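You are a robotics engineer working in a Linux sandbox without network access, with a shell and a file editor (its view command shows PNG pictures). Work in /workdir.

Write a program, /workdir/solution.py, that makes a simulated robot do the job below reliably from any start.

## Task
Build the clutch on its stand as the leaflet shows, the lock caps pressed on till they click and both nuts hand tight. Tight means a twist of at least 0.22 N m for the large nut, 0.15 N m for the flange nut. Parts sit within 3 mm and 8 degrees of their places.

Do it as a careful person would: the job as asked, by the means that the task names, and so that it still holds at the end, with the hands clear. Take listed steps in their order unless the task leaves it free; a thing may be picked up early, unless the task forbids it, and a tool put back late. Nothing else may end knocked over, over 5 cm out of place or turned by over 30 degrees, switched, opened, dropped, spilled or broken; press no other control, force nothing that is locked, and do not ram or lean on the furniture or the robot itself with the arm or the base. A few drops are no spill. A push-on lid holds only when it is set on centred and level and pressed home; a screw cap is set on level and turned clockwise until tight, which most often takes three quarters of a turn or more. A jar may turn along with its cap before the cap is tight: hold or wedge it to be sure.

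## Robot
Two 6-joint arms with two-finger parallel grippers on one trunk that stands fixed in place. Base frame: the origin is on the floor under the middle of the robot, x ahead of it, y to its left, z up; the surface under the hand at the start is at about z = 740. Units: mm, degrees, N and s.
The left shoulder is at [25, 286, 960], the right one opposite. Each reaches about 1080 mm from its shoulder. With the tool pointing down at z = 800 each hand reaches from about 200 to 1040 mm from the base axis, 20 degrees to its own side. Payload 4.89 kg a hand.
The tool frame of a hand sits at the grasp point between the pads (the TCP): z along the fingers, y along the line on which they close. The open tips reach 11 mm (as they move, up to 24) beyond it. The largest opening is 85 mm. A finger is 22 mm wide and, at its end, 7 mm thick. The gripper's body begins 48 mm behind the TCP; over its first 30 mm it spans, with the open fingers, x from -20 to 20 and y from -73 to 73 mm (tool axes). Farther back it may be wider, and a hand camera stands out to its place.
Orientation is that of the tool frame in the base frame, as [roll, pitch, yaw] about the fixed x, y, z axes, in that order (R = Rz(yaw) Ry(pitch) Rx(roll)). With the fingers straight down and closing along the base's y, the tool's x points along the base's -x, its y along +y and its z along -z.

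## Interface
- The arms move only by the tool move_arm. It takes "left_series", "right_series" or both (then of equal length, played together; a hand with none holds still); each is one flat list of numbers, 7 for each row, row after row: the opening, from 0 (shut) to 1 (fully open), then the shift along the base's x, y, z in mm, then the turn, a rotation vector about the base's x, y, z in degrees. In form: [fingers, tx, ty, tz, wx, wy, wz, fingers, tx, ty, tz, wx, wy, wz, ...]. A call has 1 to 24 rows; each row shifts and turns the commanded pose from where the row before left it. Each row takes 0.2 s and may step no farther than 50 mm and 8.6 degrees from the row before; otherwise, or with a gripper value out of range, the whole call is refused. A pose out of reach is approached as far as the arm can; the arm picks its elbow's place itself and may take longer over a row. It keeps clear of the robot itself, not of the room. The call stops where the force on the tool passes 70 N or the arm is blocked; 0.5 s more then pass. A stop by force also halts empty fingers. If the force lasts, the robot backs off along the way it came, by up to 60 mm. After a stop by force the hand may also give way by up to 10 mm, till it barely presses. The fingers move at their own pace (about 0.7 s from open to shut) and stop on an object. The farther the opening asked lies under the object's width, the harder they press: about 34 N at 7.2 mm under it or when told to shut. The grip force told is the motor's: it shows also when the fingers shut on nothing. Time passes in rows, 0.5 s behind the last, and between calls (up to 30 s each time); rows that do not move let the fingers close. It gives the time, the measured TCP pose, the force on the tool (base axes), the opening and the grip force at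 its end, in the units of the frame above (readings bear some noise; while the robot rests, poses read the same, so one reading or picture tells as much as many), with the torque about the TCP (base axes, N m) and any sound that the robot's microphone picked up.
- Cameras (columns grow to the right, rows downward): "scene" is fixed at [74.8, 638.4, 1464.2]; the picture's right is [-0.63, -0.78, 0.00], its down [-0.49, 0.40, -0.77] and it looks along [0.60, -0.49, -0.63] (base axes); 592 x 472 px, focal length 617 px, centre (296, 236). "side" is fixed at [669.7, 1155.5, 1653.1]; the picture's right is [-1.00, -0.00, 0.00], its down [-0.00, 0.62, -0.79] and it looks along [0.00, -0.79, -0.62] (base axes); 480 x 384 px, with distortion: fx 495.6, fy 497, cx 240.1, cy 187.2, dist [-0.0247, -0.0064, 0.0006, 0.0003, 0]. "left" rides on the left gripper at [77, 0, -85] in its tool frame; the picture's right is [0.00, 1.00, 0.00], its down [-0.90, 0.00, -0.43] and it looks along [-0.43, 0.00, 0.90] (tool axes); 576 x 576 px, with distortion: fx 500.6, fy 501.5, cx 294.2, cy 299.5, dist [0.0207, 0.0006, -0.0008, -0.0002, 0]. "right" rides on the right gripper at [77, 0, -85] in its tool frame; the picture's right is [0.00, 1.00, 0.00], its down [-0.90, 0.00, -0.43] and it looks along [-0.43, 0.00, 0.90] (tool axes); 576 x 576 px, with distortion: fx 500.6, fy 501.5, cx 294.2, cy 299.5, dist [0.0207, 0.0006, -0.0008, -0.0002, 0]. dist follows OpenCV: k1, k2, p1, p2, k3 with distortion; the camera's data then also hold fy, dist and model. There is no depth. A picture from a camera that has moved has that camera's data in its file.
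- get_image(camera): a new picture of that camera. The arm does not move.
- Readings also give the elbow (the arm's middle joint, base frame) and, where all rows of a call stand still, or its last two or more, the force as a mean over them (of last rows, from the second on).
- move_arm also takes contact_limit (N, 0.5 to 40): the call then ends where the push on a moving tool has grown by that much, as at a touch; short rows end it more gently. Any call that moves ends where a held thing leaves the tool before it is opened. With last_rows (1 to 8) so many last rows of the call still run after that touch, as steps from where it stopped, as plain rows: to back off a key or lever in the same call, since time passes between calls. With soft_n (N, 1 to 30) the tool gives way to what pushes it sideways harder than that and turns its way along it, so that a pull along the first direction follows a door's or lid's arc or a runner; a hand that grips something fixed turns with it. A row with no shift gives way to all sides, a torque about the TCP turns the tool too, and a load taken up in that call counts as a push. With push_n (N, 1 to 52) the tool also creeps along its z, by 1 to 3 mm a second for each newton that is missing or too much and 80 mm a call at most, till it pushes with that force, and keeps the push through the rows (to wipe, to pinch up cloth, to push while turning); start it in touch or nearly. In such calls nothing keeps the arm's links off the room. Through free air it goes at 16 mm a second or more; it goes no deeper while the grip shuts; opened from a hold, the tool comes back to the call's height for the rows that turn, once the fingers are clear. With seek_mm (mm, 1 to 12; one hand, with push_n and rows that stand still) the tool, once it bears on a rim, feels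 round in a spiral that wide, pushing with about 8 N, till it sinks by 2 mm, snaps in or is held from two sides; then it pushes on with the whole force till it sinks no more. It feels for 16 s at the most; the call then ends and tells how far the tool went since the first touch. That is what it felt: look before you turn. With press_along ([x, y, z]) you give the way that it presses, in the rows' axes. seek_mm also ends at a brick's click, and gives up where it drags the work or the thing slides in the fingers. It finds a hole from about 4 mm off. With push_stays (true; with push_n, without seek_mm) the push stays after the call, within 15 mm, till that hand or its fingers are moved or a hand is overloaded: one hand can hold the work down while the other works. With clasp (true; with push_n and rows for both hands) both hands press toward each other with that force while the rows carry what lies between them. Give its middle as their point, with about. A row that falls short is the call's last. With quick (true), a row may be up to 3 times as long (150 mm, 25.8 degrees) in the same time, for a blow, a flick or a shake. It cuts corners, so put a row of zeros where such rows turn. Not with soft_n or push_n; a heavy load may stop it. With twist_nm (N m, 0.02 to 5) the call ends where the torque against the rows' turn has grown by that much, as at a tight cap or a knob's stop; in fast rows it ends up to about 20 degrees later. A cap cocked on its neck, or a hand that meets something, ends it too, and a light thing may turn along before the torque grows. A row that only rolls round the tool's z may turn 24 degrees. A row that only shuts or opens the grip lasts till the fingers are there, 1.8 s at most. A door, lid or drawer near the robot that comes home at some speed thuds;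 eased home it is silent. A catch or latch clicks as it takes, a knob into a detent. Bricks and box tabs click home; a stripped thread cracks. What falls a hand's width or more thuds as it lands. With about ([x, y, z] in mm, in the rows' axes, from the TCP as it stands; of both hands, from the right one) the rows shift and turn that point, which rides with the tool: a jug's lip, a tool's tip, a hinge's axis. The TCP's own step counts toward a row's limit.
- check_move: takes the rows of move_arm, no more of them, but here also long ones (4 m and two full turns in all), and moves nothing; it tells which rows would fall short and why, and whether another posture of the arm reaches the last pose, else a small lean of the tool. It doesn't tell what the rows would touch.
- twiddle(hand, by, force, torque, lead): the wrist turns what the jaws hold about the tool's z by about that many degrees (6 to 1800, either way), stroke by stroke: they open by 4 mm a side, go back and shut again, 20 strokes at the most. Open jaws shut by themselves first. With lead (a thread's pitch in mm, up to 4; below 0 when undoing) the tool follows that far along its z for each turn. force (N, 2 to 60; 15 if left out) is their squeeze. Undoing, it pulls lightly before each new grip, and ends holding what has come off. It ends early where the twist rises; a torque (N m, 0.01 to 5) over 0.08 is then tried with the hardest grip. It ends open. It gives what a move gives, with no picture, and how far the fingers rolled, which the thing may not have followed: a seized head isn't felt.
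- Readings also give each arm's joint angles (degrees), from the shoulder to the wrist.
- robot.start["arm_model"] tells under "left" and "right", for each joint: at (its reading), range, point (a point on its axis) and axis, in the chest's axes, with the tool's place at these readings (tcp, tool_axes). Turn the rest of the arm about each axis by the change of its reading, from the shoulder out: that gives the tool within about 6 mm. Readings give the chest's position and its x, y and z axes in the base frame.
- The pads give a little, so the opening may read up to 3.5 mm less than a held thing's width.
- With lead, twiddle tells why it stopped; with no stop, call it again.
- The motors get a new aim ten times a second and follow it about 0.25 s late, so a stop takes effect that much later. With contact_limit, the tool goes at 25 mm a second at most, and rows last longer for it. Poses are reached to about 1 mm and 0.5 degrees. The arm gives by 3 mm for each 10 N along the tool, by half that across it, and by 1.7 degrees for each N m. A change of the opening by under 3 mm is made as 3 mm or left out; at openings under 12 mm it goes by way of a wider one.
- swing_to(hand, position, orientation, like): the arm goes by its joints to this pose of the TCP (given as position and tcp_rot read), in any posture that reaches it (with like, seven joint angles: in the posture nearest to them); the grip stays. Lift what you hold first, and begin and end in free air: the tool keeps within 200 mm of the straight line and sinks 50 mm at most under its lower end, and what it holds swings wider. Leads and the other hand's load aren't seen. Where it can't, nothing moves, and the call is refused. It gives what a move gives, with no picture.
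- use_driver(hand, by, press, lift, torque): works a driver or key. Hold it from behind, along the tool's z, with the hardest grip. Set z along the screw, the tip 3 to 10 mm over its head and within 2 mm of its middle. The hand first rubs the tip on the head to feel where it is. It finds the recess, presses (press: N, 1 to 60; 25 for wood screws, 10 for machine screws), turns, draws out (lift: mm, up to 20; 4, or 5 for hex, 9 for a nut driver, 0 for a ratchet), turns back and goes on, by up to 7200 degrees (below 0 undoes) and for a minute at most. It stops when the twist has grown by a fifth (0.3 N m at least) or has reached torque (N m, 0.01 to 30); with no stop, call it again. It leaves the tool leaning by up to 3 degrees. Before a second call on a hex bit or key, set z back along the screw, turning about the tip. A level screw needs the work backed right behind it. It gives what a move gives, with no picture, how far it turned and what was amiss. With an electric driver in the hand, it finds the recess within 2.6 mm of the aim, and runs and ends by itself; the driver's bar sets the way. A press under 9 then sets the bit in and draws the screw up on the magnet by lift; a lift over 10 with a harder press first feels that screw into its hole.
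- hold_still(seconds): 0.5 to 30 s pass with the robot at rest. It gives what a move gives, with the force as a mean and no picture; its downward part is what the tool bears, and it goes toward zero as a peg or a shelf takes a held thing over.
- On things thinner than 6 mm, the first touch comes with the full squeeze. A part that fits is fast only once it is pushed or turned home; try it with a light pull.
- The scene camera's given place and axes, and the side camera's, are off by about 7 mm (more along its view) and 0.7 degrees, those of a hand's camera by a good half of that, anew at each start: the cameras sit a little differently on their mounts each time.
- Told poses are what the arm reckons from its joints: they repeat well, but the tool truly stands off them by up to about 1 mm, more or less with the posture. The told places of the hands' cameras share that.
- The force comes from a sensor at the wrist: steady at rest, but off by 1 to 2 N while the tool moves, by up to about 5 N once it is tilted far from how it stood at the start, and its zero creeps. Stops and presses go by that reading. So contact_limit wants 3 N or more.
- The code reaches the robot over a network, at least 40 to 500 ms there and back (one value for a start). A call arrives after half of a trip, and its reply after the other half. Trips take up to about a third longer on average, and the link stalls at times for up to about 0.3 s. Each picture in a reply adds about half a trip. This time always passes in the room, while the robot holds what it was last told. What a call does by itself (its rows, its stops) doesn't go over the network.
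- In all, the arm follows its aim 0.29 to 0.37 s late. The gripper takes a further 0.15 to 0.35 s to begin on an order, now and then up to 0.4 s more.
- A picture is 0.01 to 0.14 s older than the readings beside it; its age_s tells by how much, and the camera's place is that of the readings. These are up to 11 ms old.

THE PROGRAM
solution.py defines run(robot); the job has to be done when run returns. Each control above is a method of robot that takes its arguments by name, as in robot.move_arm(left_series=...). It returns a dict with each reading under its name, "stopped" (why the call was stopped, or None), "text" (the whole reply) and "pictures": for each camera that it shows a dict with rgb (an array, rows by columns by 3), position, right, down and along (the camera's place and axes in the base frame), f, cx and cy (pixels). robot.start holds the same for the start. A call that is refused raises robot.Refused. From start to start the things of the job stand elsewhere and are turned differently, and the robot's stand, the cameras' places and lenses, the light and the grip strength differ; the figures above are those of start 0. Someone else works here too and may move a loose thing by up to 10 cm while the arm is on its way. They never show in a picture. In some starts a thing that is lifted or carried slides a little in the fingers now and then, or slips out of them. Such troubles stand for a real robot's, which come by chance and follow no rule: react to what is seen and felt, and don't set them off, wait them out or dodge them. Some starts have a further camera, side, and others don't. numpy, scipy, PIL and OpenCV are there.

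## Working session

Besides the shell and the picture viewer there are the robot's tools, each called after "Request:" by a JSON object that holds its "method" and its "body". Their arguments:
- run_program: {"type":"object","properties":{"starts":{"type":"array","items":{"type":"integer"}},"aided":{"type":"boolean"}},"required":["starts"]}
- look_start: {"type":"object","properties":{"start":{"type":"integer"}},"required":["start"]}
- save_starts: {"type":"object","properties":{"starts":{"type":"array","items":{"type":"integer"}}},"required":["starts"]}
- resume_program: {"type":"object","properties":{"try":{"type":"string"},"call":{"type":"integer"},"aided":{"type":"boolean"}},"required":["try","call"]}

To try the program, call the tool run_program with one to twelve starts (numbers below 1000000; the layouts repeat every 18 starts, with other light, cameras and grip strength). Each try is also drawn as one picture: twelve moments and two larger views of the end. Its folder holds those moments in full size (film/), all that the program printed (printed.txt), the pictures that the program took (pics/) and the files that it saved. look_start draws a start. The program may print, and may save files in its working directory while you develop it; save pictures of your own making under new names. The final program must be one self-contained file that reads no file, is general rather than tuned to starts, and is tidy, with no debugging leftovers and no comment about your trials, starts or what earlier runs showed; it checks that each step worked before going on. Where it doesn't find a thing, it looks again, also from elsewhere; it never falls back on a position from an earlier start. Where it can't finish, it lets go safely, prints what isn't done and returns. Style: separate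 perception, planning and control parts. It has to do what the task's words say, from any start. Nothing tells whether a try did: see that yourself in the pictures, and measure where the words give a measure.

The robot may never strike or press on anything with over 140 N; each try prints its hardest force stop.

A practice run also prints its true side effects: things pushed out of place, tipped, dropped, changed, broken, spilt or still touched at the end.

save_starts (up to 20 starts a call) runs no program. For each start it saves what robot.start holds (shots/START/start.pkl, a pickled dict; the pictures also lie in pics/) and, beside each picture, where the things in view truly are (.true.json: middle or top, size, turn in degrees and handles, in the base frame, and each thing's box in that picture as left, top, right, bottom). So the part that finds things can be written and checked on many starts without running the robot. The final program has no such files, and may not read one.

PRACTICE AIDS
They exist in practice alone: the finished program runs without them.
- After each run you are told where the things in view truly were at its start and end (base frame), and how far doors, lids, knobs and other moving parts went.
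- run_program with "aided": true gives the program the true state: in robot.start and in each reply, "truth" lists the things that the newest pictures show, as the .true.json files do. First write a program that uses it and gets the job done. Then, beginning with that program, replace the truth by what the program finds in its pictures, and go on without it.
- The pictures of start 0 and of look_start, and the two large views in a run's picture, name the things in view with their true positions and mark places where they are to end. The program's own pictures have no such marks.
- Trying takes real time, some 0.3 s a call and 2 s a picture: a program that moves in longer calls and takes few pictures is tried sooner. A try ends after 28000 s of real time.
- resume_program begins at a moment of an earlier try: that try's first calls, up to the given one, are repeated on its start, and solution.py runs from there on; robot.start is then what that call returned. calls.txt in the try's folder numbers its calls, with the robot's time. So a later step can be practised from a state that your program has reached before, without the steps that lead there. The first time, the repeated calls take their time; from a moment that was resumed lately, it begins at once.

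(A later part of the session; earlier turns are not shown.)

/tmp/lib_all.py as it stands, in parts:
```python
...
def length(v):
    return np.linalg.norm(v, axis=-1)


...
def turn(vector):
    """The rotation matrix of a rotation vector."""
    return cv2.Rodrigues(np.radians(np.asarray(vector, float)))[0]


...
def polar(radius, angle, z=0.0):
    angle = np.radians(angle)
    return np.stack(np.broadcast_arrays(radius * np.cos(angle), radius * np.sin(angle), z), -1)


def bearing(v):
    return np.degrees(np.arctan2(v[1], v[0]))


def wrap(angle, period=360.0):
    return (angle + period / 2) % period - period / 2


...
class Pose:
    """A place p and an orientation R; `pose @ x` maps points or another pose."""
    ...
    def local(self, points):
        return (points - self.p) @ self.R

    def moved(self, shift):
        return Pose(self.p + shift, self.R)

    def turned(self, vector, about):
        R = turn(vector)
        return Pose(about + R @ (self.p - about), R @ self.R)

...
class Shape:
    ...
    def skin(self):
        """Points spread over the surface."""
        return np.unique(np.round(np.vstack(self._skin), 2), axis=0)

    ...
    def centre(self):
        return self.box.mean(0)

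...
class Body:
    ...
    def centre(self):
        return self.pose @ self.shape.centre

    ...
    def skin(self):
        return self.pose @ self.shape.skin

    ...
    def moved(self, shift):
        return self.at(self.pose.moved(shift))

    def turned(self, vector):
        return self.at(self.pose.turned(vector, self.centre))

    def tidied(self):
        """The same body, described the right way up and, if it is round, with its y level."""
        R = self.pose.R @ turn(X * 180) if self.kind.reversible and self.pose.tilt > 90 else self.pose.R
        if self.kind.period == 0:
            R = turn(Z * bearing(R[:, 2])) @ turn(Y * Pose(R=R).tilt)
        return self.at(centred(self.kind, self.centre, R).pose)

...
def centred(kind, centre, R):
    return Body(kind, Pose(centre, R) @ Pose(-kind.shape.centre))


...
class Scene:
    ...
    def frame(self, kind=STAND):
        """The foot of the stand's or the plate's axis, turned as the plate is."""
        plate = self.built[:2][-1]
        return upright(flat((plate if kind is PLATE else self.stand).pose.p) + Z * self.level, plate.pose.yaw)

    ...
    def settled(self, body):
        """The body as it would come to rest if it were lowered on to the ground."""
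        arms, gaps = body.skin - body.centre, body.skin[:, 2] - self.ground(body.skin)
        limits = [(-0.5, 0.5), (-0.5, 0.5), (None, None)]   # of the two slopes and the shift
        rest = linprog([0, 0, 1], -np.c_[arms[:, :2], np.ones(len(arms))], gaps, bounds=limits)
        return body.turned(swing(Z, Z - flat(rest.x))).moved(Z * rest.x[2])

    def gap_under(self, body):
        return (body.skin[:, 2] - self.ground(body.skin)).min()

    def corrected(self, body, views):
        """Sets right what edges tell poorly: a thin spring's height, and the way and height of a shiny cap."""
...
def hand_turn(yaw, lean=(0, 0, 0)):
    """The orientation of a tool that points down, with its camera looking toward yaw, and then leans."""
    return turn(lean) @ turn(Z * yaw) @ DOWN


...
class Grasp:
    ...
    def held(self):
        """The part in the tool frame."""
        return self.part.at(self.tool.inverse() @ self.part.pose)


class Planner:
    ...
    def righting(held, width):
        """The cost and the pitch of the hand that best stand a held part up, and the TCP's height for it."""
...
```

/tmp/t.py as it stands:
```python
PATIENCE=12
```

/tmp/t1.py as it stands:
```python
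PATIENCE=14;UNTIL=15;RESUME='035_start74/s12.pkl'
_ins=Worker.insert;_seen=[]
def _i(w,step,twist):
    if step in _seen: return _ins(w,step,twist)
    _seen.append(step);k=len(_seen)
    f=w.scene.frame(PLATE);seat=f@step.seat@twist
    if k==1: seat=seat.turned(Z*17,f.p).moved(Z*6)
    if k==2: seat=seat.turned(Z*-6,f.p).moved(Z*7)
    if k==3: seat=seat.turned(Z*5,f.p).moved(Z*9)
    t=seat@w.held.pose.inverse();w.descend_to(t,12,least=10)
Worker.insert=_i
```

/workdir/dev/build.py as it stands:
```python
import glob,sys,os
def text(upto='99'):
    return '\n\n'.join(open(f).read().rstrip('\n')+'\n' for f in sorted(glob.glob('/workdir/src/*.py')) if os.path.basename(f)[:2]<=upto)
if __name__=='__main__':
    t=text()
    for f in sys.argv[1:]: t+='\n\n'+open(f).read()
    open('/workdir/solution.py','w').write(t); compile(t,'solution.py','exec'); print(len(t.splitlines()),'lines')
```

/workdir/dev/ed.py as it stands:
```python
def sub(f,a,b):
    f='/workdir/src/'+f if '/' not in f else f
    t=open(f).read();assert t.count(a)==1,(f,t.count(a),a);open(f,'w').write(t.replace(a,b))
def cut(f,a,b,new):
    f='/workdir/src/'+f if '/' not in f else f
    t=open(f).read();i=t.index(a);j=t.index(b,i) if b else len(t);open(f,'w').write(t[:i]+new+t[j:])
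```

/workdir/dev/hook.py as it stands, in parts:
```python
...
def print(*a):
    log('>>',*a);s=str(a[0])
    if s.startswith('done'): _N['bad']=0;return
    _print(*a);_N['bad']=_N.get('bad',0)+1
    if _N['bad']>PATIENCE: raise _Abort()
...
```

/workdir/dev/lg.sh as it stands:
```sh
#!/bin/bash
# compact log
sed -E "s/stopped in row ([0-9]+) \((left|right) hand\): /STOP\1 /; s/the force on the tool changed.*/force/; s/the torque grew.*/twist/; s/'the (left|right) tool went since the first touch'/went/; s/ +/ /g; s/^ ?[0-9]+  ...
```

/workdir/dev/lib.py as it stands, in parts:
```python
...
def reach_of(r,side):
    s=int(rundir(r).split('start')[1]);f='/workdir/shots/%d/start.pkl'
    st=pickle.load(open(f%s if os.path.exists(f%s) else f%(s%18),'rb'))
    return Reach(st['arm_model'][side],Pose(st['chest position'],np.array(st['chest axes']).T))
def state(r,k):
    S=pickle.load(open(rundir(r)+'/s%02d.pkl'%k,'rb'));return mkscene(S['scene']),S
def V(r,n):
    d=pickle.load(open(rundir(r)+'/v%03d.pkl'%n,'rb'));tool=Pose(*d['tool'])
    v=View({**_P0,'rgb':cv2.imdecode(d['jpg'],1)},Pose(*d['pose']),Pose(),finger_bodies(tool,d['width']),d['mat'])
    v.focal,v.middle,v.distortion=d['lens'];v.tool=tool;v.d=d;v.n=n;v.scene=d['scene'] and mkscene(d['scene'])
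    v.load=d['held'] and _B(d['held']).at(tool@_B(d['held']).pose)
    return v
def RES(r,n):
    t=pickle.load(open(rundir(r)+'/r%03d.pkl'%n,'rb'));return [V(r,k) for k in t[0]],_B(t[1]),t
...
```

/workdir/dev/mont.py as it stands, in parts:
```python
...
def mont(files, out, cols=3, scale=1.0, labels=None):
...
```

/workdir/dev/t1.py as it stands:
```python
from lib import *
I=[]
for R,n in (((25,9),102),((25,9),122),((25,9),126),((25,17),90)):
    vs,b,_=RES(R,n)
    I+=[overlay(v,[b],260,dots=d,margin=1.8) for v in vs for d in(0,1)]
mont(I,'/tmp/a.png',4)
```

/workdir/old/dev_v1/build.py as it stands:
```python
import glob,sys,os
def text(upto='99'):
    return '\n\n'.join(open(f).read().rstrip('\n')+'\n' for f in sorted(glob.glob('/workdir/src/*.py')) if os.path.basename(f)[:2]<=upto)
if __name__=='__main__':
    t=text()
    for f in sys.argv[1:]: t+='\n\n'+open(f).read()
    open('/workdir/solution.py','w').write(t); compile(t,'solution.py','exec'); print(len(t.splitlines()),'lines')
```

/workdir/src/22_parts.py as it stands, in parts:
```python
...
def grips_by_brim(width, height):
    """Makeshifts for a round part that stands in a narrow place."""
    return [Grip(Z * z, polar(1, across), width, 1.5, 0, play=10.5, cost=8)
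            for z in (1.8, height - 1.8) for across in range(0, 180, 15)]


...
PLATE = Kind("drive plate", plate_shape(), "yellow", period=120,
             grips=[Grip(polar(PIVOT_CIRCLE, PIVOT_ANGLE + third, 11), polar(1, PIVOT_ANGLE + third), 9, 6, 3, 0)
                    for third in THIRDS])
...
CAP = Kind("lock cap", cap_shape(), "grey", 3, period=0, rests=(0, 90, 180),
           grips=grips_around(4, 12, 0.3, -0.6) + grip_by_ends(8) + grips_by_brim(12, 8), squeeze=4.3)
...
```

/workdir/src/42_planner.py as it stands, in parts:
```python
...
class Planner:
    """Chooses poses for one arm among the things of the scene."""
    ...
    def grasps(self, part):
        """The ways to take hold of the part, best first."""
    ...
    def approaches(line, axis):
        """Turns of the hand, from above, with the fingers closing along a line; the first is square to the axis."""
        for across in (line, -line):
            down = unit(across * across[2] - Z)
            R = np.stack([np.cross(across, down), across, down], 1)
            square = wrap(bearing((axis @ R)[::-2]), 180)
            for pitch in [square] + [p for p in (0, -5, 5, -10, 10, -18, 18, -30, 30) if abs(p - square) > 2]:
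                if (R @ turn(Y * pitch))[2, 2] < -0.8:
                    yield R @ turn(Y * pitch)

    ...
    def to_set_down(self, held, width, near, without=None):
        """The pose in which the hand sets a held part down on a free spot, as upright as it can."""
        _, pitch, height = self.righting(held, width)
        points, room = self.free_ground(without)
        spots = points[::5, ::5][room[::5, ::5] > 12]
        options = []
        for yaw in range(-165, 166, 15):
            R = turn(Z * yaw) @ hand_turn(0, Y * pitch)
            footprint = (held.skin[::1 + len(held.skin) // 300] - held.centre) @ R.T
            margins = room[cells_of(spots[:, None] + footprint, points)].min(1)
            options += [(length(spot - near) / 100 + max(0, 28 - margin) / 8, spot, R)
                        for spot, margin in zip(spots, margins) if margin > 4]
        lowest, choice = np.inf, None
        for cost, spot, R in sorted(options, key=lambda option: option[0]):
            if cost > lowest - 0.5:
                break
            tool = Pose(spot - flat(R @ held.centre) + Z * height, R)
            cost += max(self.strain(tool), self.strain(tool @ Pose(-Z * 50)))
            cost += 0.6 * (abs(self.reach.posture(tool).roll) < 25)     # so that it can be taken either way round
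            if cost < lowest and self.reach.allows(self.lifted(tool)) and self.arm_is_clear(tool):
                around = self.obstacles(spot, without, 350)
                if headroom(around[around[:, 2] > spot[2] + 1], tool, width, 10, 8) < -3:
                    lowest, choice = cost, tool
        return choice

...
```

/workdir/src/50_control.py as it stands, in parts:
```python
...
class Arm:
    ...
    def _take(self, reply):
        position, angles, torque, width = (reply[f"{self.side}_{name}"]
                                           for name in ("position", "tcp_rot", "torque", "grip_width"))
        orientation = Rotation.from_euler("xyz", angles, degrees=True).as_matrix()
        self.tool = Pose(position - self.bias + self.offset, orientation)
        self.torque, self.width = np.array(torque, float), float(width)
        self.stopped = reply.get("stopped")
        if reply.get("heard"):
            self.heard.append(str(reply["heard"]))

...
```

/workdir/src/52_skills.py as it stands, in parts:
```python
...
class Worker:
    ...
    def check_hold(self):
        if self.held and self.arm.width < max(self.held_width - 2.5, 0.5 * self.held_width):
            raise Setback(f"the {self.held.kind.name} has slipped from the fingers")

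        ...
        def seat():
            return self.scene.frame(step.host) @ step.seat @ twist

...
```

View /workdir/view/a.png

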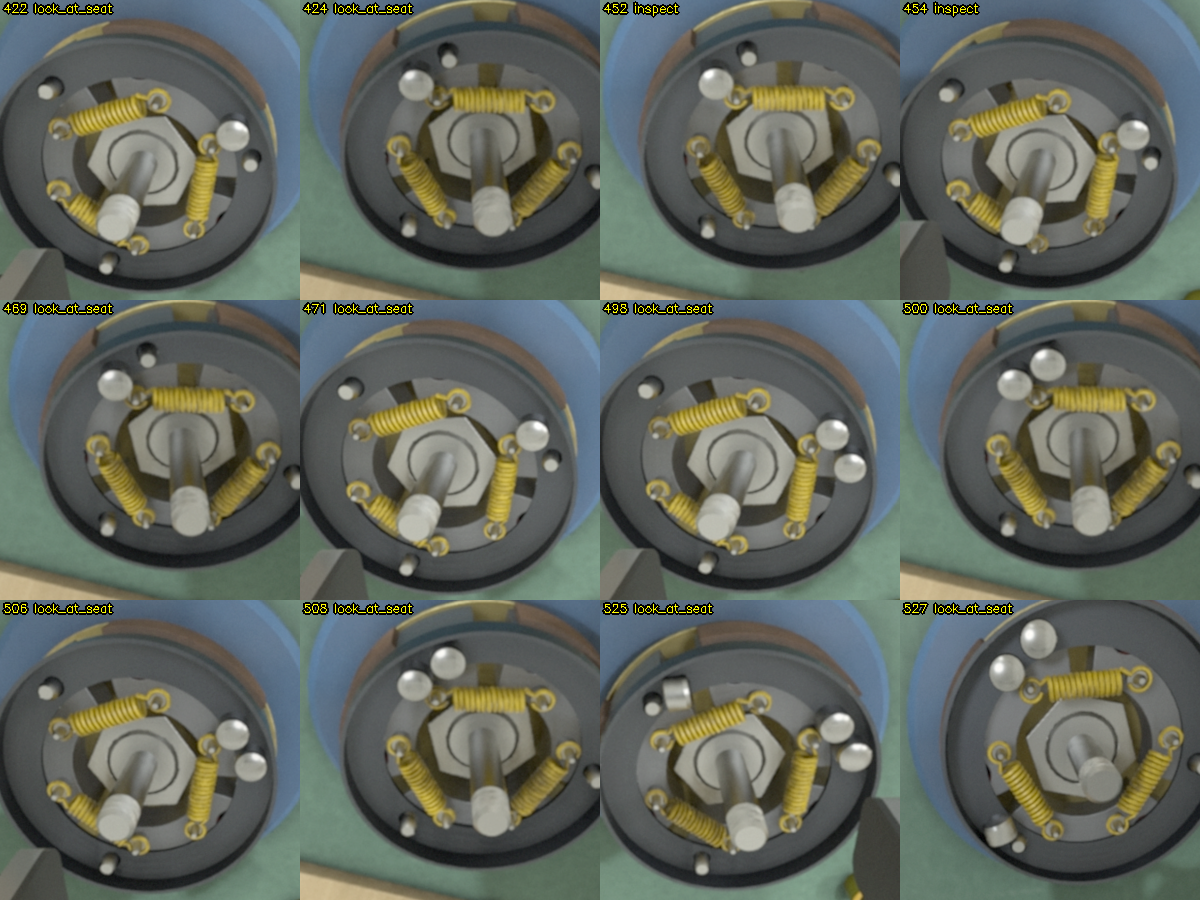

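```bash
cd /workdir; grep -h -o "stopped in row.*held thing.*" runs/0*/log.txt | cut -c1-130 | sed -E 's/row [0-9]+/row N/' | sort | uniq -c; 
for f in $(grep -l "held thing left" runs/02[7-9]*/log.txt runs/03*/log.txt); do grep -A1 "held thing left" $f | sed -E "s/ +/ /g; s/ F \[.*\] w/ w/; s/stopped.*//" | tr '\n' ' ' | cut -c1-260; echo $f; done
cat > /tmp/e.py <<'EOF'
from ed import *
sub('22_parts.py','for z in (1.8, height - 1.8)','for z in (2.8, height - 2.8)')
sub('42_planner.py','(0, -5, 5, -10, 10, -18, 18, -30, 30)','(0, -5, 5, -10, 10, -18, 18, -30, 30)')
EOF
dev/py /tmp/e.py
cat > /tmp/a.py <<'EOF'
from lib import *
from multiprocessing import Pool
R=(32,58)
sc,S=state(R,13);sc.loose=[]
pl=Planner(reach_of(R,'right'),sc);f=sc.frame(PLATE)
def one(k):
    rng=np.random.default_rng(k)
    while 1:
        rest=[0,180,90][k%3]
        r=rng.uniform(41,45)
        b=centred(CAP,f@polar(r,rng.uniform(0,360),100),turn(Z*rng.uniform(0,360))@turn(X*rest))
        b=b.moved(-Z*sc.gap_under(b));s=sc.settled(b)
        if length(s.centre-b.centre)<0.4 and f.local(b.centre)[2]<64: break
    b=b.tidied();t=time.time();g=pl.grasps(b);t=time.time()-t;g=list(islice(filter(pl.open_above,g),1))
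    l=f.local(b.centre)
    return rest%180,len(g),'r%.0f a%.0f'%(length(l[:2]),wrap(bearing(l)-43,120)),g and 'w%.0f c%.0f l%.0f g%d'%(g[0].width,g[0].cost,180-g[0].tool.tilt,g[0].gap) or ''
with Pool(os.cpu_count()) as p: L=p.map(one,range(45))
print('; '.join(' '.join(map(str,l)) for l in sorted(L,key=lambda l:l[:3])))
EOF
time dev/py /tmp/a.py
```

```text
      2 stopped in row N (left hand): the held thing left the tool; the commanded pose is now the measured  
      2 stopped in row N (left hand): the held thing left the tool; the commanded pose is now the measured o 
      4 stopped in row N (right hand): the held thing left the tool; the commanded pose is now the measured 
     14 stopped in row N (right hand): the held thing left the tool; the commanded pose is now the measured  
      1 stopped in row N (right hand): the held thing left the tool; the commanded pose is now the measured  {'hardest press of base, trun
      2 stopped in row N (right hand): the held thing left the tool; the commanded pose is now the measured  {'heard': 'thud'}
      2 stopped in row N (right hand): the held thing left the tool; the commanded pose is now the measured {'heard': 'thud'}
 193 182 c85 send {} p [670.83 72.42 834.51] roll 70.9 w 29.3   193 182 c85 >> the large nut has slipped from the fingers --  656 606 c275 send {'contact_limit': 16} p [ 616.17 -382.69 805.04] roll -1.6 w 21.1   656 606 c275 >> the shoe has slipped from the fi
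runs/027_start44/log.txt
 714 696 c329 send {} p [ 657.69 -429.83 790.09] roll 33.8 w 39.2   714 696 c329 >> the spring has slipped from the fingers -- 1089 1014 c481 send {} p [ 593.69 -173.03 843.19] roll 1.7 w 1.5  1089 1014 c481 >> the lock cap has slipped from the fingers 
runs/027_start48/log.txt
 841 768 c345 send {} p [ 413.29 -153.72 773.76] roll 56.7 w 38.0   841 768 c345 grip 41.0 -> 38.0 [ 413.29 -153.72 773.76] [-0.2 -0.1 2. ] 
runs/028_start40/log.txt
1313 1218 c496 send {} p [ 526.63 -140.58 905.13] roll 46.0 w 2.0  1313 1218 c496 >> the lock cap has slipped from the fingers -- 1585 1454 c584 send {} p [ 542.13 -303.08 781.53] roll -1.6 w 0.0  1585 1454 c584 grip 2.0 -> 0.0 [ 542.13 -303.08 781.53] [-0.3 -
runs/028_start41/log.txt
 827 782 c350 send {} p [ 584.03 -115.77 839.67] roll 8.2 w 40.9   827 782 c350 >> the spring has slipped from the fingers -- 1206 1101 c489 send {'contact_limit': 16} p [ 490.53 -417.77 790.77] roll -2.0 w 0.0  1206 1101 c489 >> the lock cap has slipped from 
runs/028_start51/log.txt
 133 118 c59 send {} p [ 492.22 -152.96 781.3 ] roll 51.1 w 0.0   171 147 c76 rec [74, 76] lock cap c(492.9 -151.9 752.34) yaw 173.8 tilt 0.0 s 0.76 d [-0.01 0.95 -0.23] gap 0.3 
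runs/029_start40/log.txt
 998 597 c246 send {'contact_limit': 16} p [ 737.06 -316.12 804.61] roll 47.3 w 21.6   998 597 c246 >> the shoe has slipped from the fingers 
runs/030_start45/log.txt
1406 735 c350 send {} p [ 751.53 -119.83 818.69] roll -13.9 w 42.2  1406 735 c350 >> the spring has slipped from the fingers 
runs/030_start47/log.txt
1643 837 c390 send {} p [636.89 34.4 873.49] roll 21.5 w 0.0  1643 837 c390 >> the retaining ring has slipped from the fingers 
runs/030_start53/log.txt
 933 716 c336 send {} p [655.29 17.19 823.76] roll -12.5 w 39.5   933 716 c336 grip 40.0 -> 39.5 [655.29 17.19 823.76] [-0.7 0.4 -0.1] -- 1399 1031 c485 send {} p [644.89 -47.01 871.76] roll -0.4 w 7.6  1399 1031 c485 >> the lock cap has slipped from the finge
runs/032_start58/log.txt
1692 1224 c502 send {} p [554.81 -14.46 868.92] roll -5.0 w 6.9  1692 1224 c502 >> the lock cap has slipped from the fingers 
runs/032_start64/log.txt
 676 522 c225 send {'contact_limit': 16} p [ 817.38 -226.81 804.86] roll 6.2 w 22.0   676 522 c225 >> the shoe has slipped from the fingers -- 1212 958 c420 send {} p [ 824.98 -303.61 813.96] roll -4.4 w 7.9  1212 958 c420 >> the lock cap has slipped from the 
runs/032_start68/log.txt
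 883 761 c324 send {} p [502.43 -33.12 833.96] roll -43.2 w 40.3   883 761 c324 >> the spring has slipped from the fingers -- 1603 1240 c522 send {'contact_limit': 16} p [642.14 401.18 830.26] roll 6.1 w 16.0  1603 1240 c522 >> the drum has slipped from the fi
runs/035_start70/log.txt
 686 603 c235 send {} p [ 610.78 -204.05 822.05] roll -28.3 w 21.1   686 603 c235 >> the shoe has slipped from the fingers 
runs/035_start74/log.txt
1255 1214 c461 send {'contact_limit': 16} p [515.78 -30.75 840.85] roll -41.3 w 7.6  1255 1214 c461 >> the arm did not get where it was sent 
runs/036_start74/log.txt
0 0 r42 a-17 ; 0 0 r42 a-20 ; 0 0 r42 a29 ; 0 0 r44 a-27 ; 0 0 r45 a-19 ; 0 0 r45 a21 ; 0 1 r41 a31 w12 c16 l10 g4; 0 1 r41 a42 w12 c14 l30 g6; 0 1 r41 a43 w12 c14 l30 g6; 0 1 r42 a-43 w12 c17 l30 g4; 0 1 r42 a-59 w12 c14 l10 g6; 0 1 r42 a58 w12 c13 l18 g6; 0 1 r43 a-25 w12 c16 l18 g4; 0 1 r43 a-30 w12 c14 l18 g6; 0 1 r43 a-39 w12 c14 l18 g6; 0 1 r43 a31 w12 c15 l18 g6; 0 1 r43 a42 w12 c14 l18 g6; 0 1 r43 a47 w12 c14 l18 g6; 0 1 r43 a50 w12 c16 l10 g4; 0 1 r43 a59 w12 c14 l18 g6; 0 1 r44 a-33 w12 c14 l18 g6; 0 1 r44 a-45 w12 c17 l18 g4; 0 1 r44 a-50 w12 c14 l10 g6; 0 1 r44 a-60 w12 c13 l10 g6; 0 1 r44 a25 w12 c17 l18 g4; 0 1 r44 a36 w12 c14 l18 g6; 0 1 r44 a40 w12 c14 l18 g6; 0 1 r44 a54 w12 c14 l18 g6; 0 1 r44 a55 w12 c17 l10 g4; 0 1 r45 a32 w12 c14 l18 g6; 90 1 r41 a19 w8 c6 l0 g10; 90 1 r41 a50 w8 c7 l0 g10; 90 1 r42 a-24 w8 c7 l0 g10; 90 1 r42 a-48 w8 c7 l0 g10; 90 1 r42 a-56 w12 c6 l18 g6; 90 1 r42 a17 w8 c6 l0 g10; 90 1 r42 a34 w8 c7 l0 g10; 90 1 r42 a43 w8 c7 l0 g10; 90 1 r43 a-16 w8 c6 l0 g10; 90 1 r43 a41 w8 c6 l0 g10; 90 1 r43 a44 w8 c7 l0 g10; 90 1 r43 a47 w8 c7 l0 g10; 90 1 r44 a-33 w8 c7 l0 g10; 90 1 r44 a-52 w8 c7 l0 g10; 90 1 r44 a23 w8 c7 l0 g10
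real	0m56.348s
user	1m44.832s
sys	0m0.160s
```

```bash
cd /workdir; cat > /tmp/e.py <<'EOF'
from ed import *
sub('52_skills.py','''        if self.held and self.arm.width < max(self.held_width - 2.5, 0.5 * self.held_width):
''','''        closed_up = self.arm.width < max(self.held_width - 2.5, 0.5 * self.held_width)
        if self.held and (closed_up or "held thing left" in self.arm.stopped):
''')
sub('50_control.py','self.stopped = reply.get("stopped")','self.stopped = reply.get("stopped") or ""')
sub('/tmp/t1.py','''k==1: seat=seat.turned(Z*17''','''k==2: seat=seat.turned(Z*40''')
sub('/tmp/t1.py','''k==2: seat=seat.turned(Z*-6''','''k==1: seat=seat.turned(Z*-6''')
EOF
dev/py /tmp/e.py; cd dev; python3 build.py hook.py /tmp/t1.py
```

```text
2327 lines
```

Request:
{"method": "resume_program", "body": {"try": "035_start74", "call": 404}}

```text
start 74: the program ran to its end; ended at 2351 s after 409 calls; force stops 0; side effects: none; picture: runs/037_start74/film.png
truly, at the start (base frame, mm): clutch stand middle [549.0, -54.0, 787.0], turned -73.0 degrees; drive plate middle [632.0, 198.0, 777.0], turned -90.0 degrees; clutch drum middle [662.0, 361.0, 771.0], turned -114.0 degrees; retaining ring middle [480.0, 377.0, 754.0], turned 57.0 degrees; brass spacer middle [619.0, 68.0, 747.0], turned 68.0 degrees; thick washer middle [450.0, 230.0, 761.0], turned -90.0 degrees; clutch shoe middle [636.0, -238.0, 762.0], turned -90.0 degrees; rubber damper middle [690.0, -181.0, 746.0], turned -67.0 degrees; clutch spring middle [494.0, -469.0, 753.0], turned 33.0 degrees; clutch shoe middle [670.0, -296.0, 762.0], turned 83.0 degrees; rubber damper middle [538.0, -269.0, 755.0], turned -124.0 degrees; clutch spring middle [572.0, -338.0, 753.0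], turned -107.0 degrees; clutch shoe middle [625.0, -507.0, 753.0], turned -104.0 degrees; rubber damper middle [616.0, -428.0, 755.0], turned -25.0 degrees; clutch spring middle [421.0, -193.0, 753.0], turned -142.0 degrees; large nut middle [532.0, 193.0, 754.0], turned -35.0 degrees
truly, at the end (base frame, mm): clutch stand middle [549.0, -54.0, 787.0], turned -73.0 degrees; drive plate middle [548.0, -54.0, 788.0], turned -126.0 degrees; clutch drum middle [662.0, 361.0, 771.0], turned -114.0 degrees; retaining ring middle [548.0, -54.0, 799.0], turned -6.0 degrees; brass spacer middle [619.0, 68.0, 747.0], turned 68.0 degrees; thick washer middle [450.0, 230.0, 761.0], turned -90.0 degrees; clutch shoe middle [559.0, -88.0, 790.0], turned -73.0 degrees; clutch spring middle [530.0, -73.0, 799.0], turned 135.0 degrees; clutch shoe middle [514.0, -47.0, 790.0], turned 167.0 degrees; clutch spring middle [541.0, -30.0, 799.0], turned 17.0 degrees; clutch shoe middle [572.0, -28.0, 790.0], turned 47.0 degrees; clutch spring middle [573.0, -60.0, 799.0], turned -104.0 degrees; large nut middle [549.0, -54.0, 782.0], turned 151.0 degrees; flange nut middle [401.0, 181.0, 755.0], turned -12.0 degrees; lock cap middle [531.0, -94.0, 801.0], turned 99.0 degrees; lock cap middle [592.0, -49.0, 801.0], turned -141.0 degrees
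  laying the lock cap down anew
  the arm did not get where it was sent
  laying the lock cap down anew
  laying the lock cap down anew
  laying the lock cap down anew
  laying the lock cap down anew
  laying the lock cap down anew
  the fingers did not close on the lock cap
  laying the lock cap down anew
  laying the lock cap down anew
  laying the lock cap down anew
cannot go on: Unfinished('enough')
not done: spacer, drum, washer, flange nut
```

```bash
cd /workdir; W=125 dev/lg.sh 037_start74 | grep -v -E "track|hold" | head -60
```

```text
0 c404 STEP 12 lock cap
1028 c409 rec [407, 409] lock cap c(516.9 -402.5 752.27) yaw 49.5 tilt 0.0 s 0.67 d [0.24 -0.02 -0.52] gap -0.2
1028 c409 take lock cap w 12 gap 10 cost 0.0 spare 0.9 lean 0 yaw -11 held [-0. 0.01 24.2 ]
1044 c414 grip 7.7 -> 11.9 [516.88 -402.05 775.95] [0.1 0. 0.9]
1066 c424 rec [422, 424] lock cap c(519.5 -18.1 797.08) yaw -1.8 tilt 0.0 s 0.26 d [-2.51 1.25 -3.25] gap 0.6
1182 c454 rec [452, 454] lock cap c(541.0 -9.3 800.29) yaw -45.9 tilt 180.0 s 0.74 d [-0.22 0. -0.22] gap 0.5
1182 c454 >> laying the lock cap down anew
1182 c454 take lock cap w 12 gap 4 cost 16.9 spare 0.1 lean 10 yaw 104 held [-10.72 0. 25.51]
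1202 c459 grip 7.7 -> 11.6 [542.38 -16.05 826.95] [-1. 0.4 0.2]
1220 c467 >> the arm did not get where it was sent
1235 c472 rec [470, 472] lock cap c(525.9 -19.0 805.94) yaw 114.8 tilt 90.0 s 0.36 d [3.8 0.33 5.61] gap 4.1
1246 c476 rec [474, 476] lock cap c(405.7 -446.4 752.57) yaw 57.0 tilt 0.0 s 0.68 d [-0.06 -0.2 -0.43] gap 0.1
1246 c476 take lock cap w 12 gap 10 cost 0.0 spare 0.9 lean 0 yaw -33 held [0. 0.01 24.2 ]
1262 c481 grip 7.7 -> 11.9 [405.88 -446.05 776.85] [-0.9 0.8 0.9]
1278 c489 inserted [0.3 0.3 3.97] F [0.2 0.4 2.9]
1290 c495 rec [493, 495] lock cap c(521.9 -19.0 801.36) yaw 116.3 tilt 0.0 s 0.69 d [-0.21 0.09 1.03] gap -4.7
1301 c498 send {'push_n': 16} p [523.48 -19.95 828.75] roll 9.1 F [-4.5 -1.9 15.2] T [-0.14 0.01 0.01] w 0.0 {'heard': 'snap'
1311 c503 rec [501, 503] lock cap c(522.3 -19.1 799.98) yaw 166.8 tilt 0.0 s 0.74 d [0.12 0.13 -0.35] gap -6.0
1311 c503 STEP 13 lock cap
1322 c507 rec [505, 507] lock cap c(463.7 -312.6 752.69) yaw 88.6 tilt 0.0 s 0.65 d [-0.38 -0.16 -0.14] gap 0.3
1322 c507 take lock cap w 12 gap 10 cost 0.0 spare 0.9 lean 0 yaw -1 held [0. 0.01 24.2 ]
1339 c512 grip 7.7 -> 11.6 [463.98 -312.65 776.25] [-0.7 0.6 0.5]
1361 c522 rec [520, 522] lock cap c(529.0 -95.9 798.06) yaw -89.6 tilt 2.6 s 0.23 d [-2.04 -2.09 -2.27] gap 1.3
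1387 c531 rec [529, 531] lock cap c(543.5 54.0 744.63) yaw 127.0 tilt 5.9 s 0.73 d [0.17 -0.34 0.42] gap 0.2
1387 c531 >> laying the lock cap down anew
1387 c531 take lock cap w 12 gap 10 cost 2.4 spare 1.0 lean 10 yaw 127 held [-4.51 -0. 23.89]
1436 c538 grip 7.7 -> 11.9 [548.81 47.56 767.85] [0.9 0.9 0.2]
1456 c543 send {cl: 5} p [516.91 63.76 763.65] roll 26.8 F [0.2 0.6 1.9] T [0.04 -0.17 0.08] w 11.9 STOP10 force
1472 c549 rec [547, 549] lock cap c(497.2 45.6 744.96) yaw 49.9 tilt 180.0 s 0.70 d [-5.08 -3.62 -4.19] gap 1.1
1472 c549 >> laying the lock cap down anew
1472 c549 take lock cap w 12 gap 10 cost 1.4 spare 0.9 lean 10 yaw -25 held [-4.5 -0.01 24.07]
1510 c554 grip 7.7 -> 11.9 [489.91 49.56 768.55] [0.1 0.3 0.6]
1526 c559 send {cl: 5} p [507.31 63.16 763.45] roll 27.1 F [1. 1.3 1.6] T [0. -0.13 0.09] w 11.9 STOP10 force
1542 c566 rec [564, 566] lock cap c(487.9 44.7 744.62) yaw 42.8 tilt 180.0 s 0.67 d [-4.86 -3.94 -4.83] gap 0.8
1542 c566 >> laying the lock cap down anew
1542 c566 take lock cap w 12 gap 10 cost 1.4 spare 0.9 lean 10 yaw -32 held [-4.5 -0.01 24.07]
1582 c571 grip 7.7 -> 11.9 [480.51 48.96 767.65] [0.3 0.3 -0.3]
1598 c576 send {cl: 5} p [507.31 63.06 763.15] roll 27.1 F [0.2 0.6 2.1] T [0.04 -0.17 0.08] w 11.9 STOP10 force
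1614 c583 rec [581, 583] lock cap c(487.9 43.2 744.70) yaw -175.5 tilt 180.0 s 0.64 d [-5.23 -5.45 -4.35] gap 0.9
1614 c583 >> laying the lock cap down anew
1614 c583 take lock cap w 12 gap 10 cost 1.4 spare 0.9 lean 10 yaw -25 held [-4.49 -0. 24.07]
1650 c588 grip 7.7 -> 11.9 [480.31 47.26 767.95] [0.2 0.5 0.2]
1666 c593 send {cl: 5} p [506.61 61.56 762.55] roll 27.6 F [0.5 0.5 1.1] T [-0.01 -0.11 0.06] w 11.9 STOP10 force
1681 c599 rec [597, 599] lock cap c(494.9 50.3 746.32) yaw 54.9 tilt 90.0 s 0.58 d [2.69 2.97 -1.61] gap 0.5
1681 c599 >> laying the lock cap down anew
1681 c599 take lock cap w 12 gap 10 cost 2.0 spare 2.5 lean 0 yaw 55 held [-7.5 0. 20.01]
1703 c605 grip 7.7 -> 11.9 [490.31 45.16 765.95] [0.9 0.6 -0.2]
1715 c609 send {cl: 5} p [504.61 60.06 763.65] roll 27.3 F [-0.1 0.6 2.1] T [0.04 -0.21 0.11] w 11.9 STOP10 force
1732 c616 rec [614, 616] lock cap c(494.4 50.5 743.72) yaw 127.7 tilt 0.0 s 0.77 d [0.99 1.72 -5.54] gap -0.1
1732 c616 take lock cap w 12 gap 10 cost 0.0 spare 0.9 lean 0 yaw -22 held [0.01 0. 24.2 ]
1749 c621 grip 7.7 -> 11.9 [495.11 50.56 767.15] [0.2 0.6 -0.2]
1763 c629 inserted [-0.07 -0.33 4.17] F [0.4 0.9 1.9]
1776 c635 rec [633, 635] lock cap c(531.0 -93.8 801.73) yaw 128.5 tilt 0.0 s 0.79 d [0.13 0.24 1.4 ] gap -4.3
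1787 c638 send {'push_n': 16} p [532.11 -92.64 828.95] roll 12.4 F [-3. 3.8 15. ] T [-0.08 0.11 -0.02] w 0.0 {'heard': 'snap'
1796 c643 rec [641, 643] lock cap c(531.1 -94.1 800.13) yaw 146.5 tilt 0.0 s 0.79 d [0.14 0.09 -0.2 ] gap -5.9
1796 c643 STEP 14 lock cap
1912 c672 rec [670, 672] lock cap c(561.3 -95.8 799.70) yaw 145.2 tilt 2.2 s 0.74 d [-0.16 -0.11 -0.24] gap -0.4
1912 c672 take lock cap w 12 gap 4 cost 17.4 spare 0.2 lean 18 yaw -65 held [-10.9 -0.01 25.24]
1928 c677 grip 7.7 -> 7.3 [560.38 -95.05 830.05] [-1.7 -1.3 7.6]
1931 c678 grip 16.0 -> 15.8 [560.58 -95.15 829.95] [-0.3 0. 0.4]
```

```bash
cd /workdir; W=125 dev/lg.sh 037_start74 | grep -v -E "track|hold|send" | sed -n '54,75p'; cat > /tmp/a.py <<'EOF'
from lib import *
R=(37,74)
for n in (564,597):
  vs,b,t=RES(R,n);sc=vs[0].scene;b=sc.corrected(b,vs);sc.loose.append(b);pl=Planner(reach_of(R,'right'),sc)
  L=[]
  for g in pl.grasps(b):
    c,p,h=pl.righting(g.held,g.width);Rr=hand_turn(0,Y*p)
    L.append((round(g.cost+c,1),round(g.cost,1),round(180-g.tool.tilt),round(g.held.centre[0],1),p,round(Pose(R=Rr@g.held.pose.R).tilt),round(h+(g.held.skin@Rr[2]).min(),1)))
  seen=set()
  for l in sorted(L):
    if l[2:5] not in seen and len(seen)<12: seen.add(l[2:5]);print(*l)
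  print()
EOF
dev/py /tmp/a.py; for f in runs/0{28,30,31,32,35}_*/log.txt; do grep -E "rec .*lock cap|laying the lock|take lock" $f | grep -B1 -A2 "laying" | grep -v "^--" | sed -E 's/.*tilt ([0-9]+).*/t\1/; s/.*laying.*/L/; s/.*lean ([0-9]+).*held \[ *([-0-9.]+).*/(\1,\2)/' | tr '\n' ' ' | grep . ; done
```

```text
1931 c678 >> the fingers did not close on the lock cap
1942 c683 rec [681, 683] lock cap c(593.7 -46.5 797.76) yaw 11.4 tilt 0.0 s 0.22 d [2.3 2.51 -2.57] gap 1.2
1952 c687 rec [685, 687] lock cap c(561.6 -94.9 799.46) yaw 155.5 tilt 0.0 s 0.68 d [0.29 0.92 -0.24] gap -0.4
1952 c687 take lock cap w 12 gap 6 cost 14.3 spare 0.3 lean 18 yaw -69 held [-10.86 -0.01 25.15]
1967 c692 grip 7.7 -> 11.9 [561.28 -92.35 826.15] [-0.4 -0.5 0.5]
1990 c702 rec [700, 702] lock cap c(590.6 -52.1 797.63) yaw -136.2 tilt 0.0 s 0.24 d [-0.66 -3.02 -2.7 ] gap 1.1
2106 c732 rec [730, 732] lock cap c(583.9 -28.4 800.34) yaw -53.8 tilt 180.0 s 0.73 d [-0.11 0.18 -0.01] gap 0.5
2106 c732 >> laying the lock cap down anew
2106 c732 take lock cap w 12 gap 6 cost 13.6 spare 0.7 lean 18 yaw 36 held [-10.87 0.01 24.75]
2124 c737 grip 7.7 -> 11.9 [581.58 -30.15 827.25] [0.1 0.1 0.8]
2155 c749 rec [747, 749] lock cap c(653.1 -15.3 743.69) yaw -74.9 tilt 180.0 s 0.69 d [1.08 -4.83 -2.37] gap -0.1
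2155 c749 >> laying the lock cap down anew
2155 c749 take lock cap w 12 gap 10 cost 1.6 spare 0.9 lean 10 yaw 0 held [-4.5 0.01 24.07]
2190 c754 grip 7.7 -> 11.6 [643.98 -15.85 766.65] [-0.6 -0.6 0.3]
2223 c766 rec [764, 766] lock cap c(651.2 -7.4 744.32) yaw 106.9 tilt 90.0 s 0.48 d [-0.86 3.18 -2.29] gap -1.5
2223 c766 >> laying the lock cap down anew
2223 c766 take lock cap w 12 gap 10 cost 2.1 spare 2.5 lean 0 yaw 108 held [-7.5 -0. 20.01]
2246 c772 grip 7.7 -> 11.6 [653.38 -15.65 765.85] [-0.1 -0.2 0.1]
2275 c783 rec [781, 783] lock cap c(651.7 3.0 743.02) yaw 134.0 tilt 0.0 s 0.75 d [-0.93 2.92 -3.19] gap -0.8
2275 c783 take lock cap w 12 gap 10 cost 0.0 spare 0.9 lean 0 yaw 29 held [0. 0.01 24.2 ]
2292 c788 grip 7.7 -> 11.9 [651.18 3.25 766.45] [0. 0.1 0.9]
2305 c796 inserted [0.02 0.1 4.07] F [0.2 -0.3 2. ]
15.1 1.5 10 -4.5 66 104 0.0
15.4 1.8 10 -6.0 66 104 0.0
15.5 1.2 5 -4.5 66 109 0.0
15.7 1.2 10 -3.0 66 104 1.4
15.7 2.1 10 -7.5 66 104 0.0
15.8 1.5 5 -6.0 66 109 0.0
15.9 0.9 0 -4.5 66 114 0.0
16.0 0.9 5 -3.0 66 109 1.2
16.1 1.8 5 -7.5 66 109 0.0
16.2 1.2 0 -6.0 66 114 0.0
16.3 0.6 0 -3.0 66 114 1.1
16.3 0.9 10 -1.5 66 104 2.8

5.3 1.6 0 -7.5 66 24 0.0
5.5 1.3 0 -6.0 66 24 0.8
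5.5 2.5 5 -7.5 66 19 0.0
5.6 1.9 0 -9.0 66 24 0.0
5.7 2.1 5 -6.0 66 19 0.8
5.9 2.2 0 -10.5 66 24 0.0
5.9 2.9 5 -9.0 66 19 0.0
6.1 1.0 0 -4.5 66 24 2.2
6.3 1.8 5 -4.5 66 19 2.2
6.3 3.3 5 -10.5 66 19 0.0
6.6 2.9 10 -4.5 66 14 2.0
6.8 0.7 0 -3.0 66 24 3.5

t180 L (10,-4.49) t90 L (0,-7.5) t76 t180 L (10,-4.5) t0 t90 L (0,-7.5) t0 
t90 L (0,-10.5) t0 
t95 L (0,-10.5) t0 
t0 L (10,6.01) t0 
t180 L (10,-4.51) t5 t90 L (0,-7.5) t0 
t92 L (0,-7.5) t0 
t180 L (10,-4.49) t90 t90 L (0,-7.5) t180 L (10,-4.49) t90 t85 L (0,-7.5) t0 
t180 L (10,-4.51) t90 L (0,-7.5) t25 t81 L (0,-7.5) t7 t80 L (0,-7.5) t0 
t90 L (0,-10.5) t0 t90 L (10,3.) t0 
t178 L (10,-4.5) t90 
t180 L (10,-4.5) t90 L (0,-7.5) t0 
t90 L (0,-10.5) t0 grep: runs/031_*/log.txt: No such file or directory
```

```bash
cd /workdir; sed -n '/^ *54[0-6]\b/p' runs/037_start74/calls.txt | cut -c1-200; ls runs/037_start74/film | head -20; cat > /tmp/a.py <<'EOF'
from lib import *
R=(37,74)
mont([V(R,n).rgb[::,::] for n in (547,549)],'/workdir/view/a.png',2)
EOF
dev/py /tmp/a.py; grep -h -A8 "laying the lock" runs/0{28,30,32,35}_*/log.txt | grep -E "contact_limit': 5|rec " | sed -E "s/ +/ /g; s/stopped in row ([0-9]+).*/S\1/; s/.*send.*p \[/p[/; s/.*rec.*tilt/   tilt/; s/T \[.*\] w//" | head -30
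```

```text
540 1439.5 s move_arm
541 1450.7 s move_arm
542 1453.3 s move_arm
543 1456.5 s move_arm
544 1458.5 s move_arm
545 1460.2 s move_arm
546 1466.2 s move_arm
00_1013s.png
01_1066s.png
02_1195s.png
03_1260s.png
04_1424s.png
05_1504s.png
06_1668s.png
07_1756s.png
08_1952s.png
09_2056s.png
10_2300s.png
11_2351s.png
   tilt 90.0 s 0.57 d [-0.64 2.29 -1.94] gap -1.6
   tilt 76.0 s 0.31 d [ 2.07 -4.34 0.24] gap -1.6
   tilt 180.0 s 0.69 d [-0.07 0.5 0.14] gap 0.3
   tilt 0.0 s 0.25 d [-2.76 1.67 -2.11] gap 1.7
   tilt 0.0 s 0.77 d [ 0.22 -2.76 -1.31] gap 0.4
   tilt 0.0 s 0.79 d [ 1.41 3.22 -0.52] gap 0.6
   tilt 0.0 s 0.75 d [ 2.3 4.37 -2.54] gap -0.2
p[ 713.13 -333.43 778.89] roll -73.9 F [0.7 0.5 1.1]  11.0 S10
   tilt 26.2 s 0.82 d [-0.19 0.31 0.1 ] gap 0.3
p[ 602.09 -298.6 769.37] roll 74.1 F [-7.8 -1.4 -4.3]  11.6 S10
   tilt 5.6 s 0.45 d [-0.91 0.09 -2.23] gap -0.1
   tilt 0.0 s 0.71 d [ 0.2 -0.05 0.34] gap 0.2
   tilt 0.0 s 0.76 d [-1.44 2.99 -1.63] gap 0.3
   tilt 0.0 s 0.73 d [ 1.11 5. -2.73] gap -0.7
   tilt 90.0 s 0.53 d [-1.05 2.77 -0. ] gap 0.7
   tilt 90.0 s 0.55 d [-0.33 0.17 -0.01] gap -1.9
   tilt 180.0 s 0.67 d [-1.63 3.14 -1.83] gap 0.5
   tilt 90.0 s 0.52 d [-1.48 2.3 -0.87] gap -0.5
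   tilt 85.6 s 0.53 d [0.08 0.08 0.62] gap -0.4
   tilt 0.0 s 0.74 d [-1.55 2.66 -0.24] gap 0.2
   tilt 90.0 s 0.58 d [-0.82 1.92 -2.34] gap -2.2
   tilt 25.7 s 0.28 d [-3.5 1.21 3.14] gap 4.4
   tilt 81.4 s 0.59 d [ 0.61 -0.67 -0.08] gap -2.8
   tilt 7.1 s 0.30 d [-3.61 0.09 5.03] gap 7.8
   tilt 80.2 s 0.62 d [-0.34 0.06 0.39] gap -2.5
   tilt 0.0 s 0.84 d [-2.54 2.39 -0.53] gap 0.2
   tilt 0.0 s 0.82 d [-0.79 3.43 -1.43] gap -0.2
   tilt 0.0 s 0.71 d [-4.92 -4.99 -3.52] gap -0.3
   tilt 90.0 s 0.27 d [ 2.95 5.49 -3.74] gap -5.0
   tilt 0.0 s 0.74 d [ 0.11 -0.21 -0.19] gap 0.8
```

View /workdir/view/a.png

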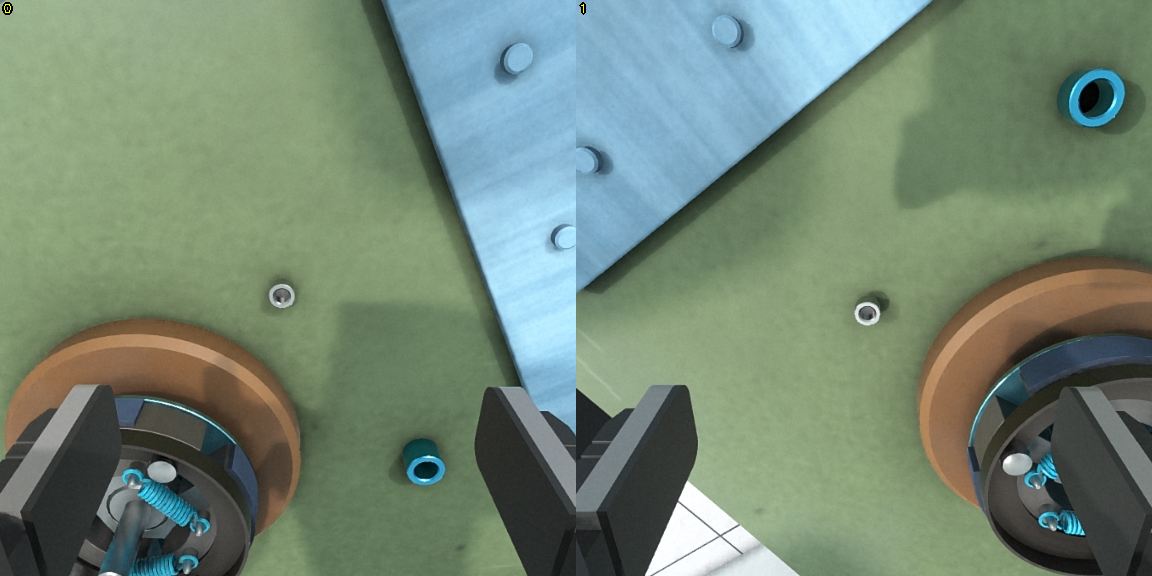

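```bash
cd /workdir; sed -i 's/tool, width, 10, 8) < -3:/tool, width, 10, 12) < -3:/' src/42_planner.py; cd dev; python3 build.py hook.py /tmp/t.py
```

```text
2317 lines
```

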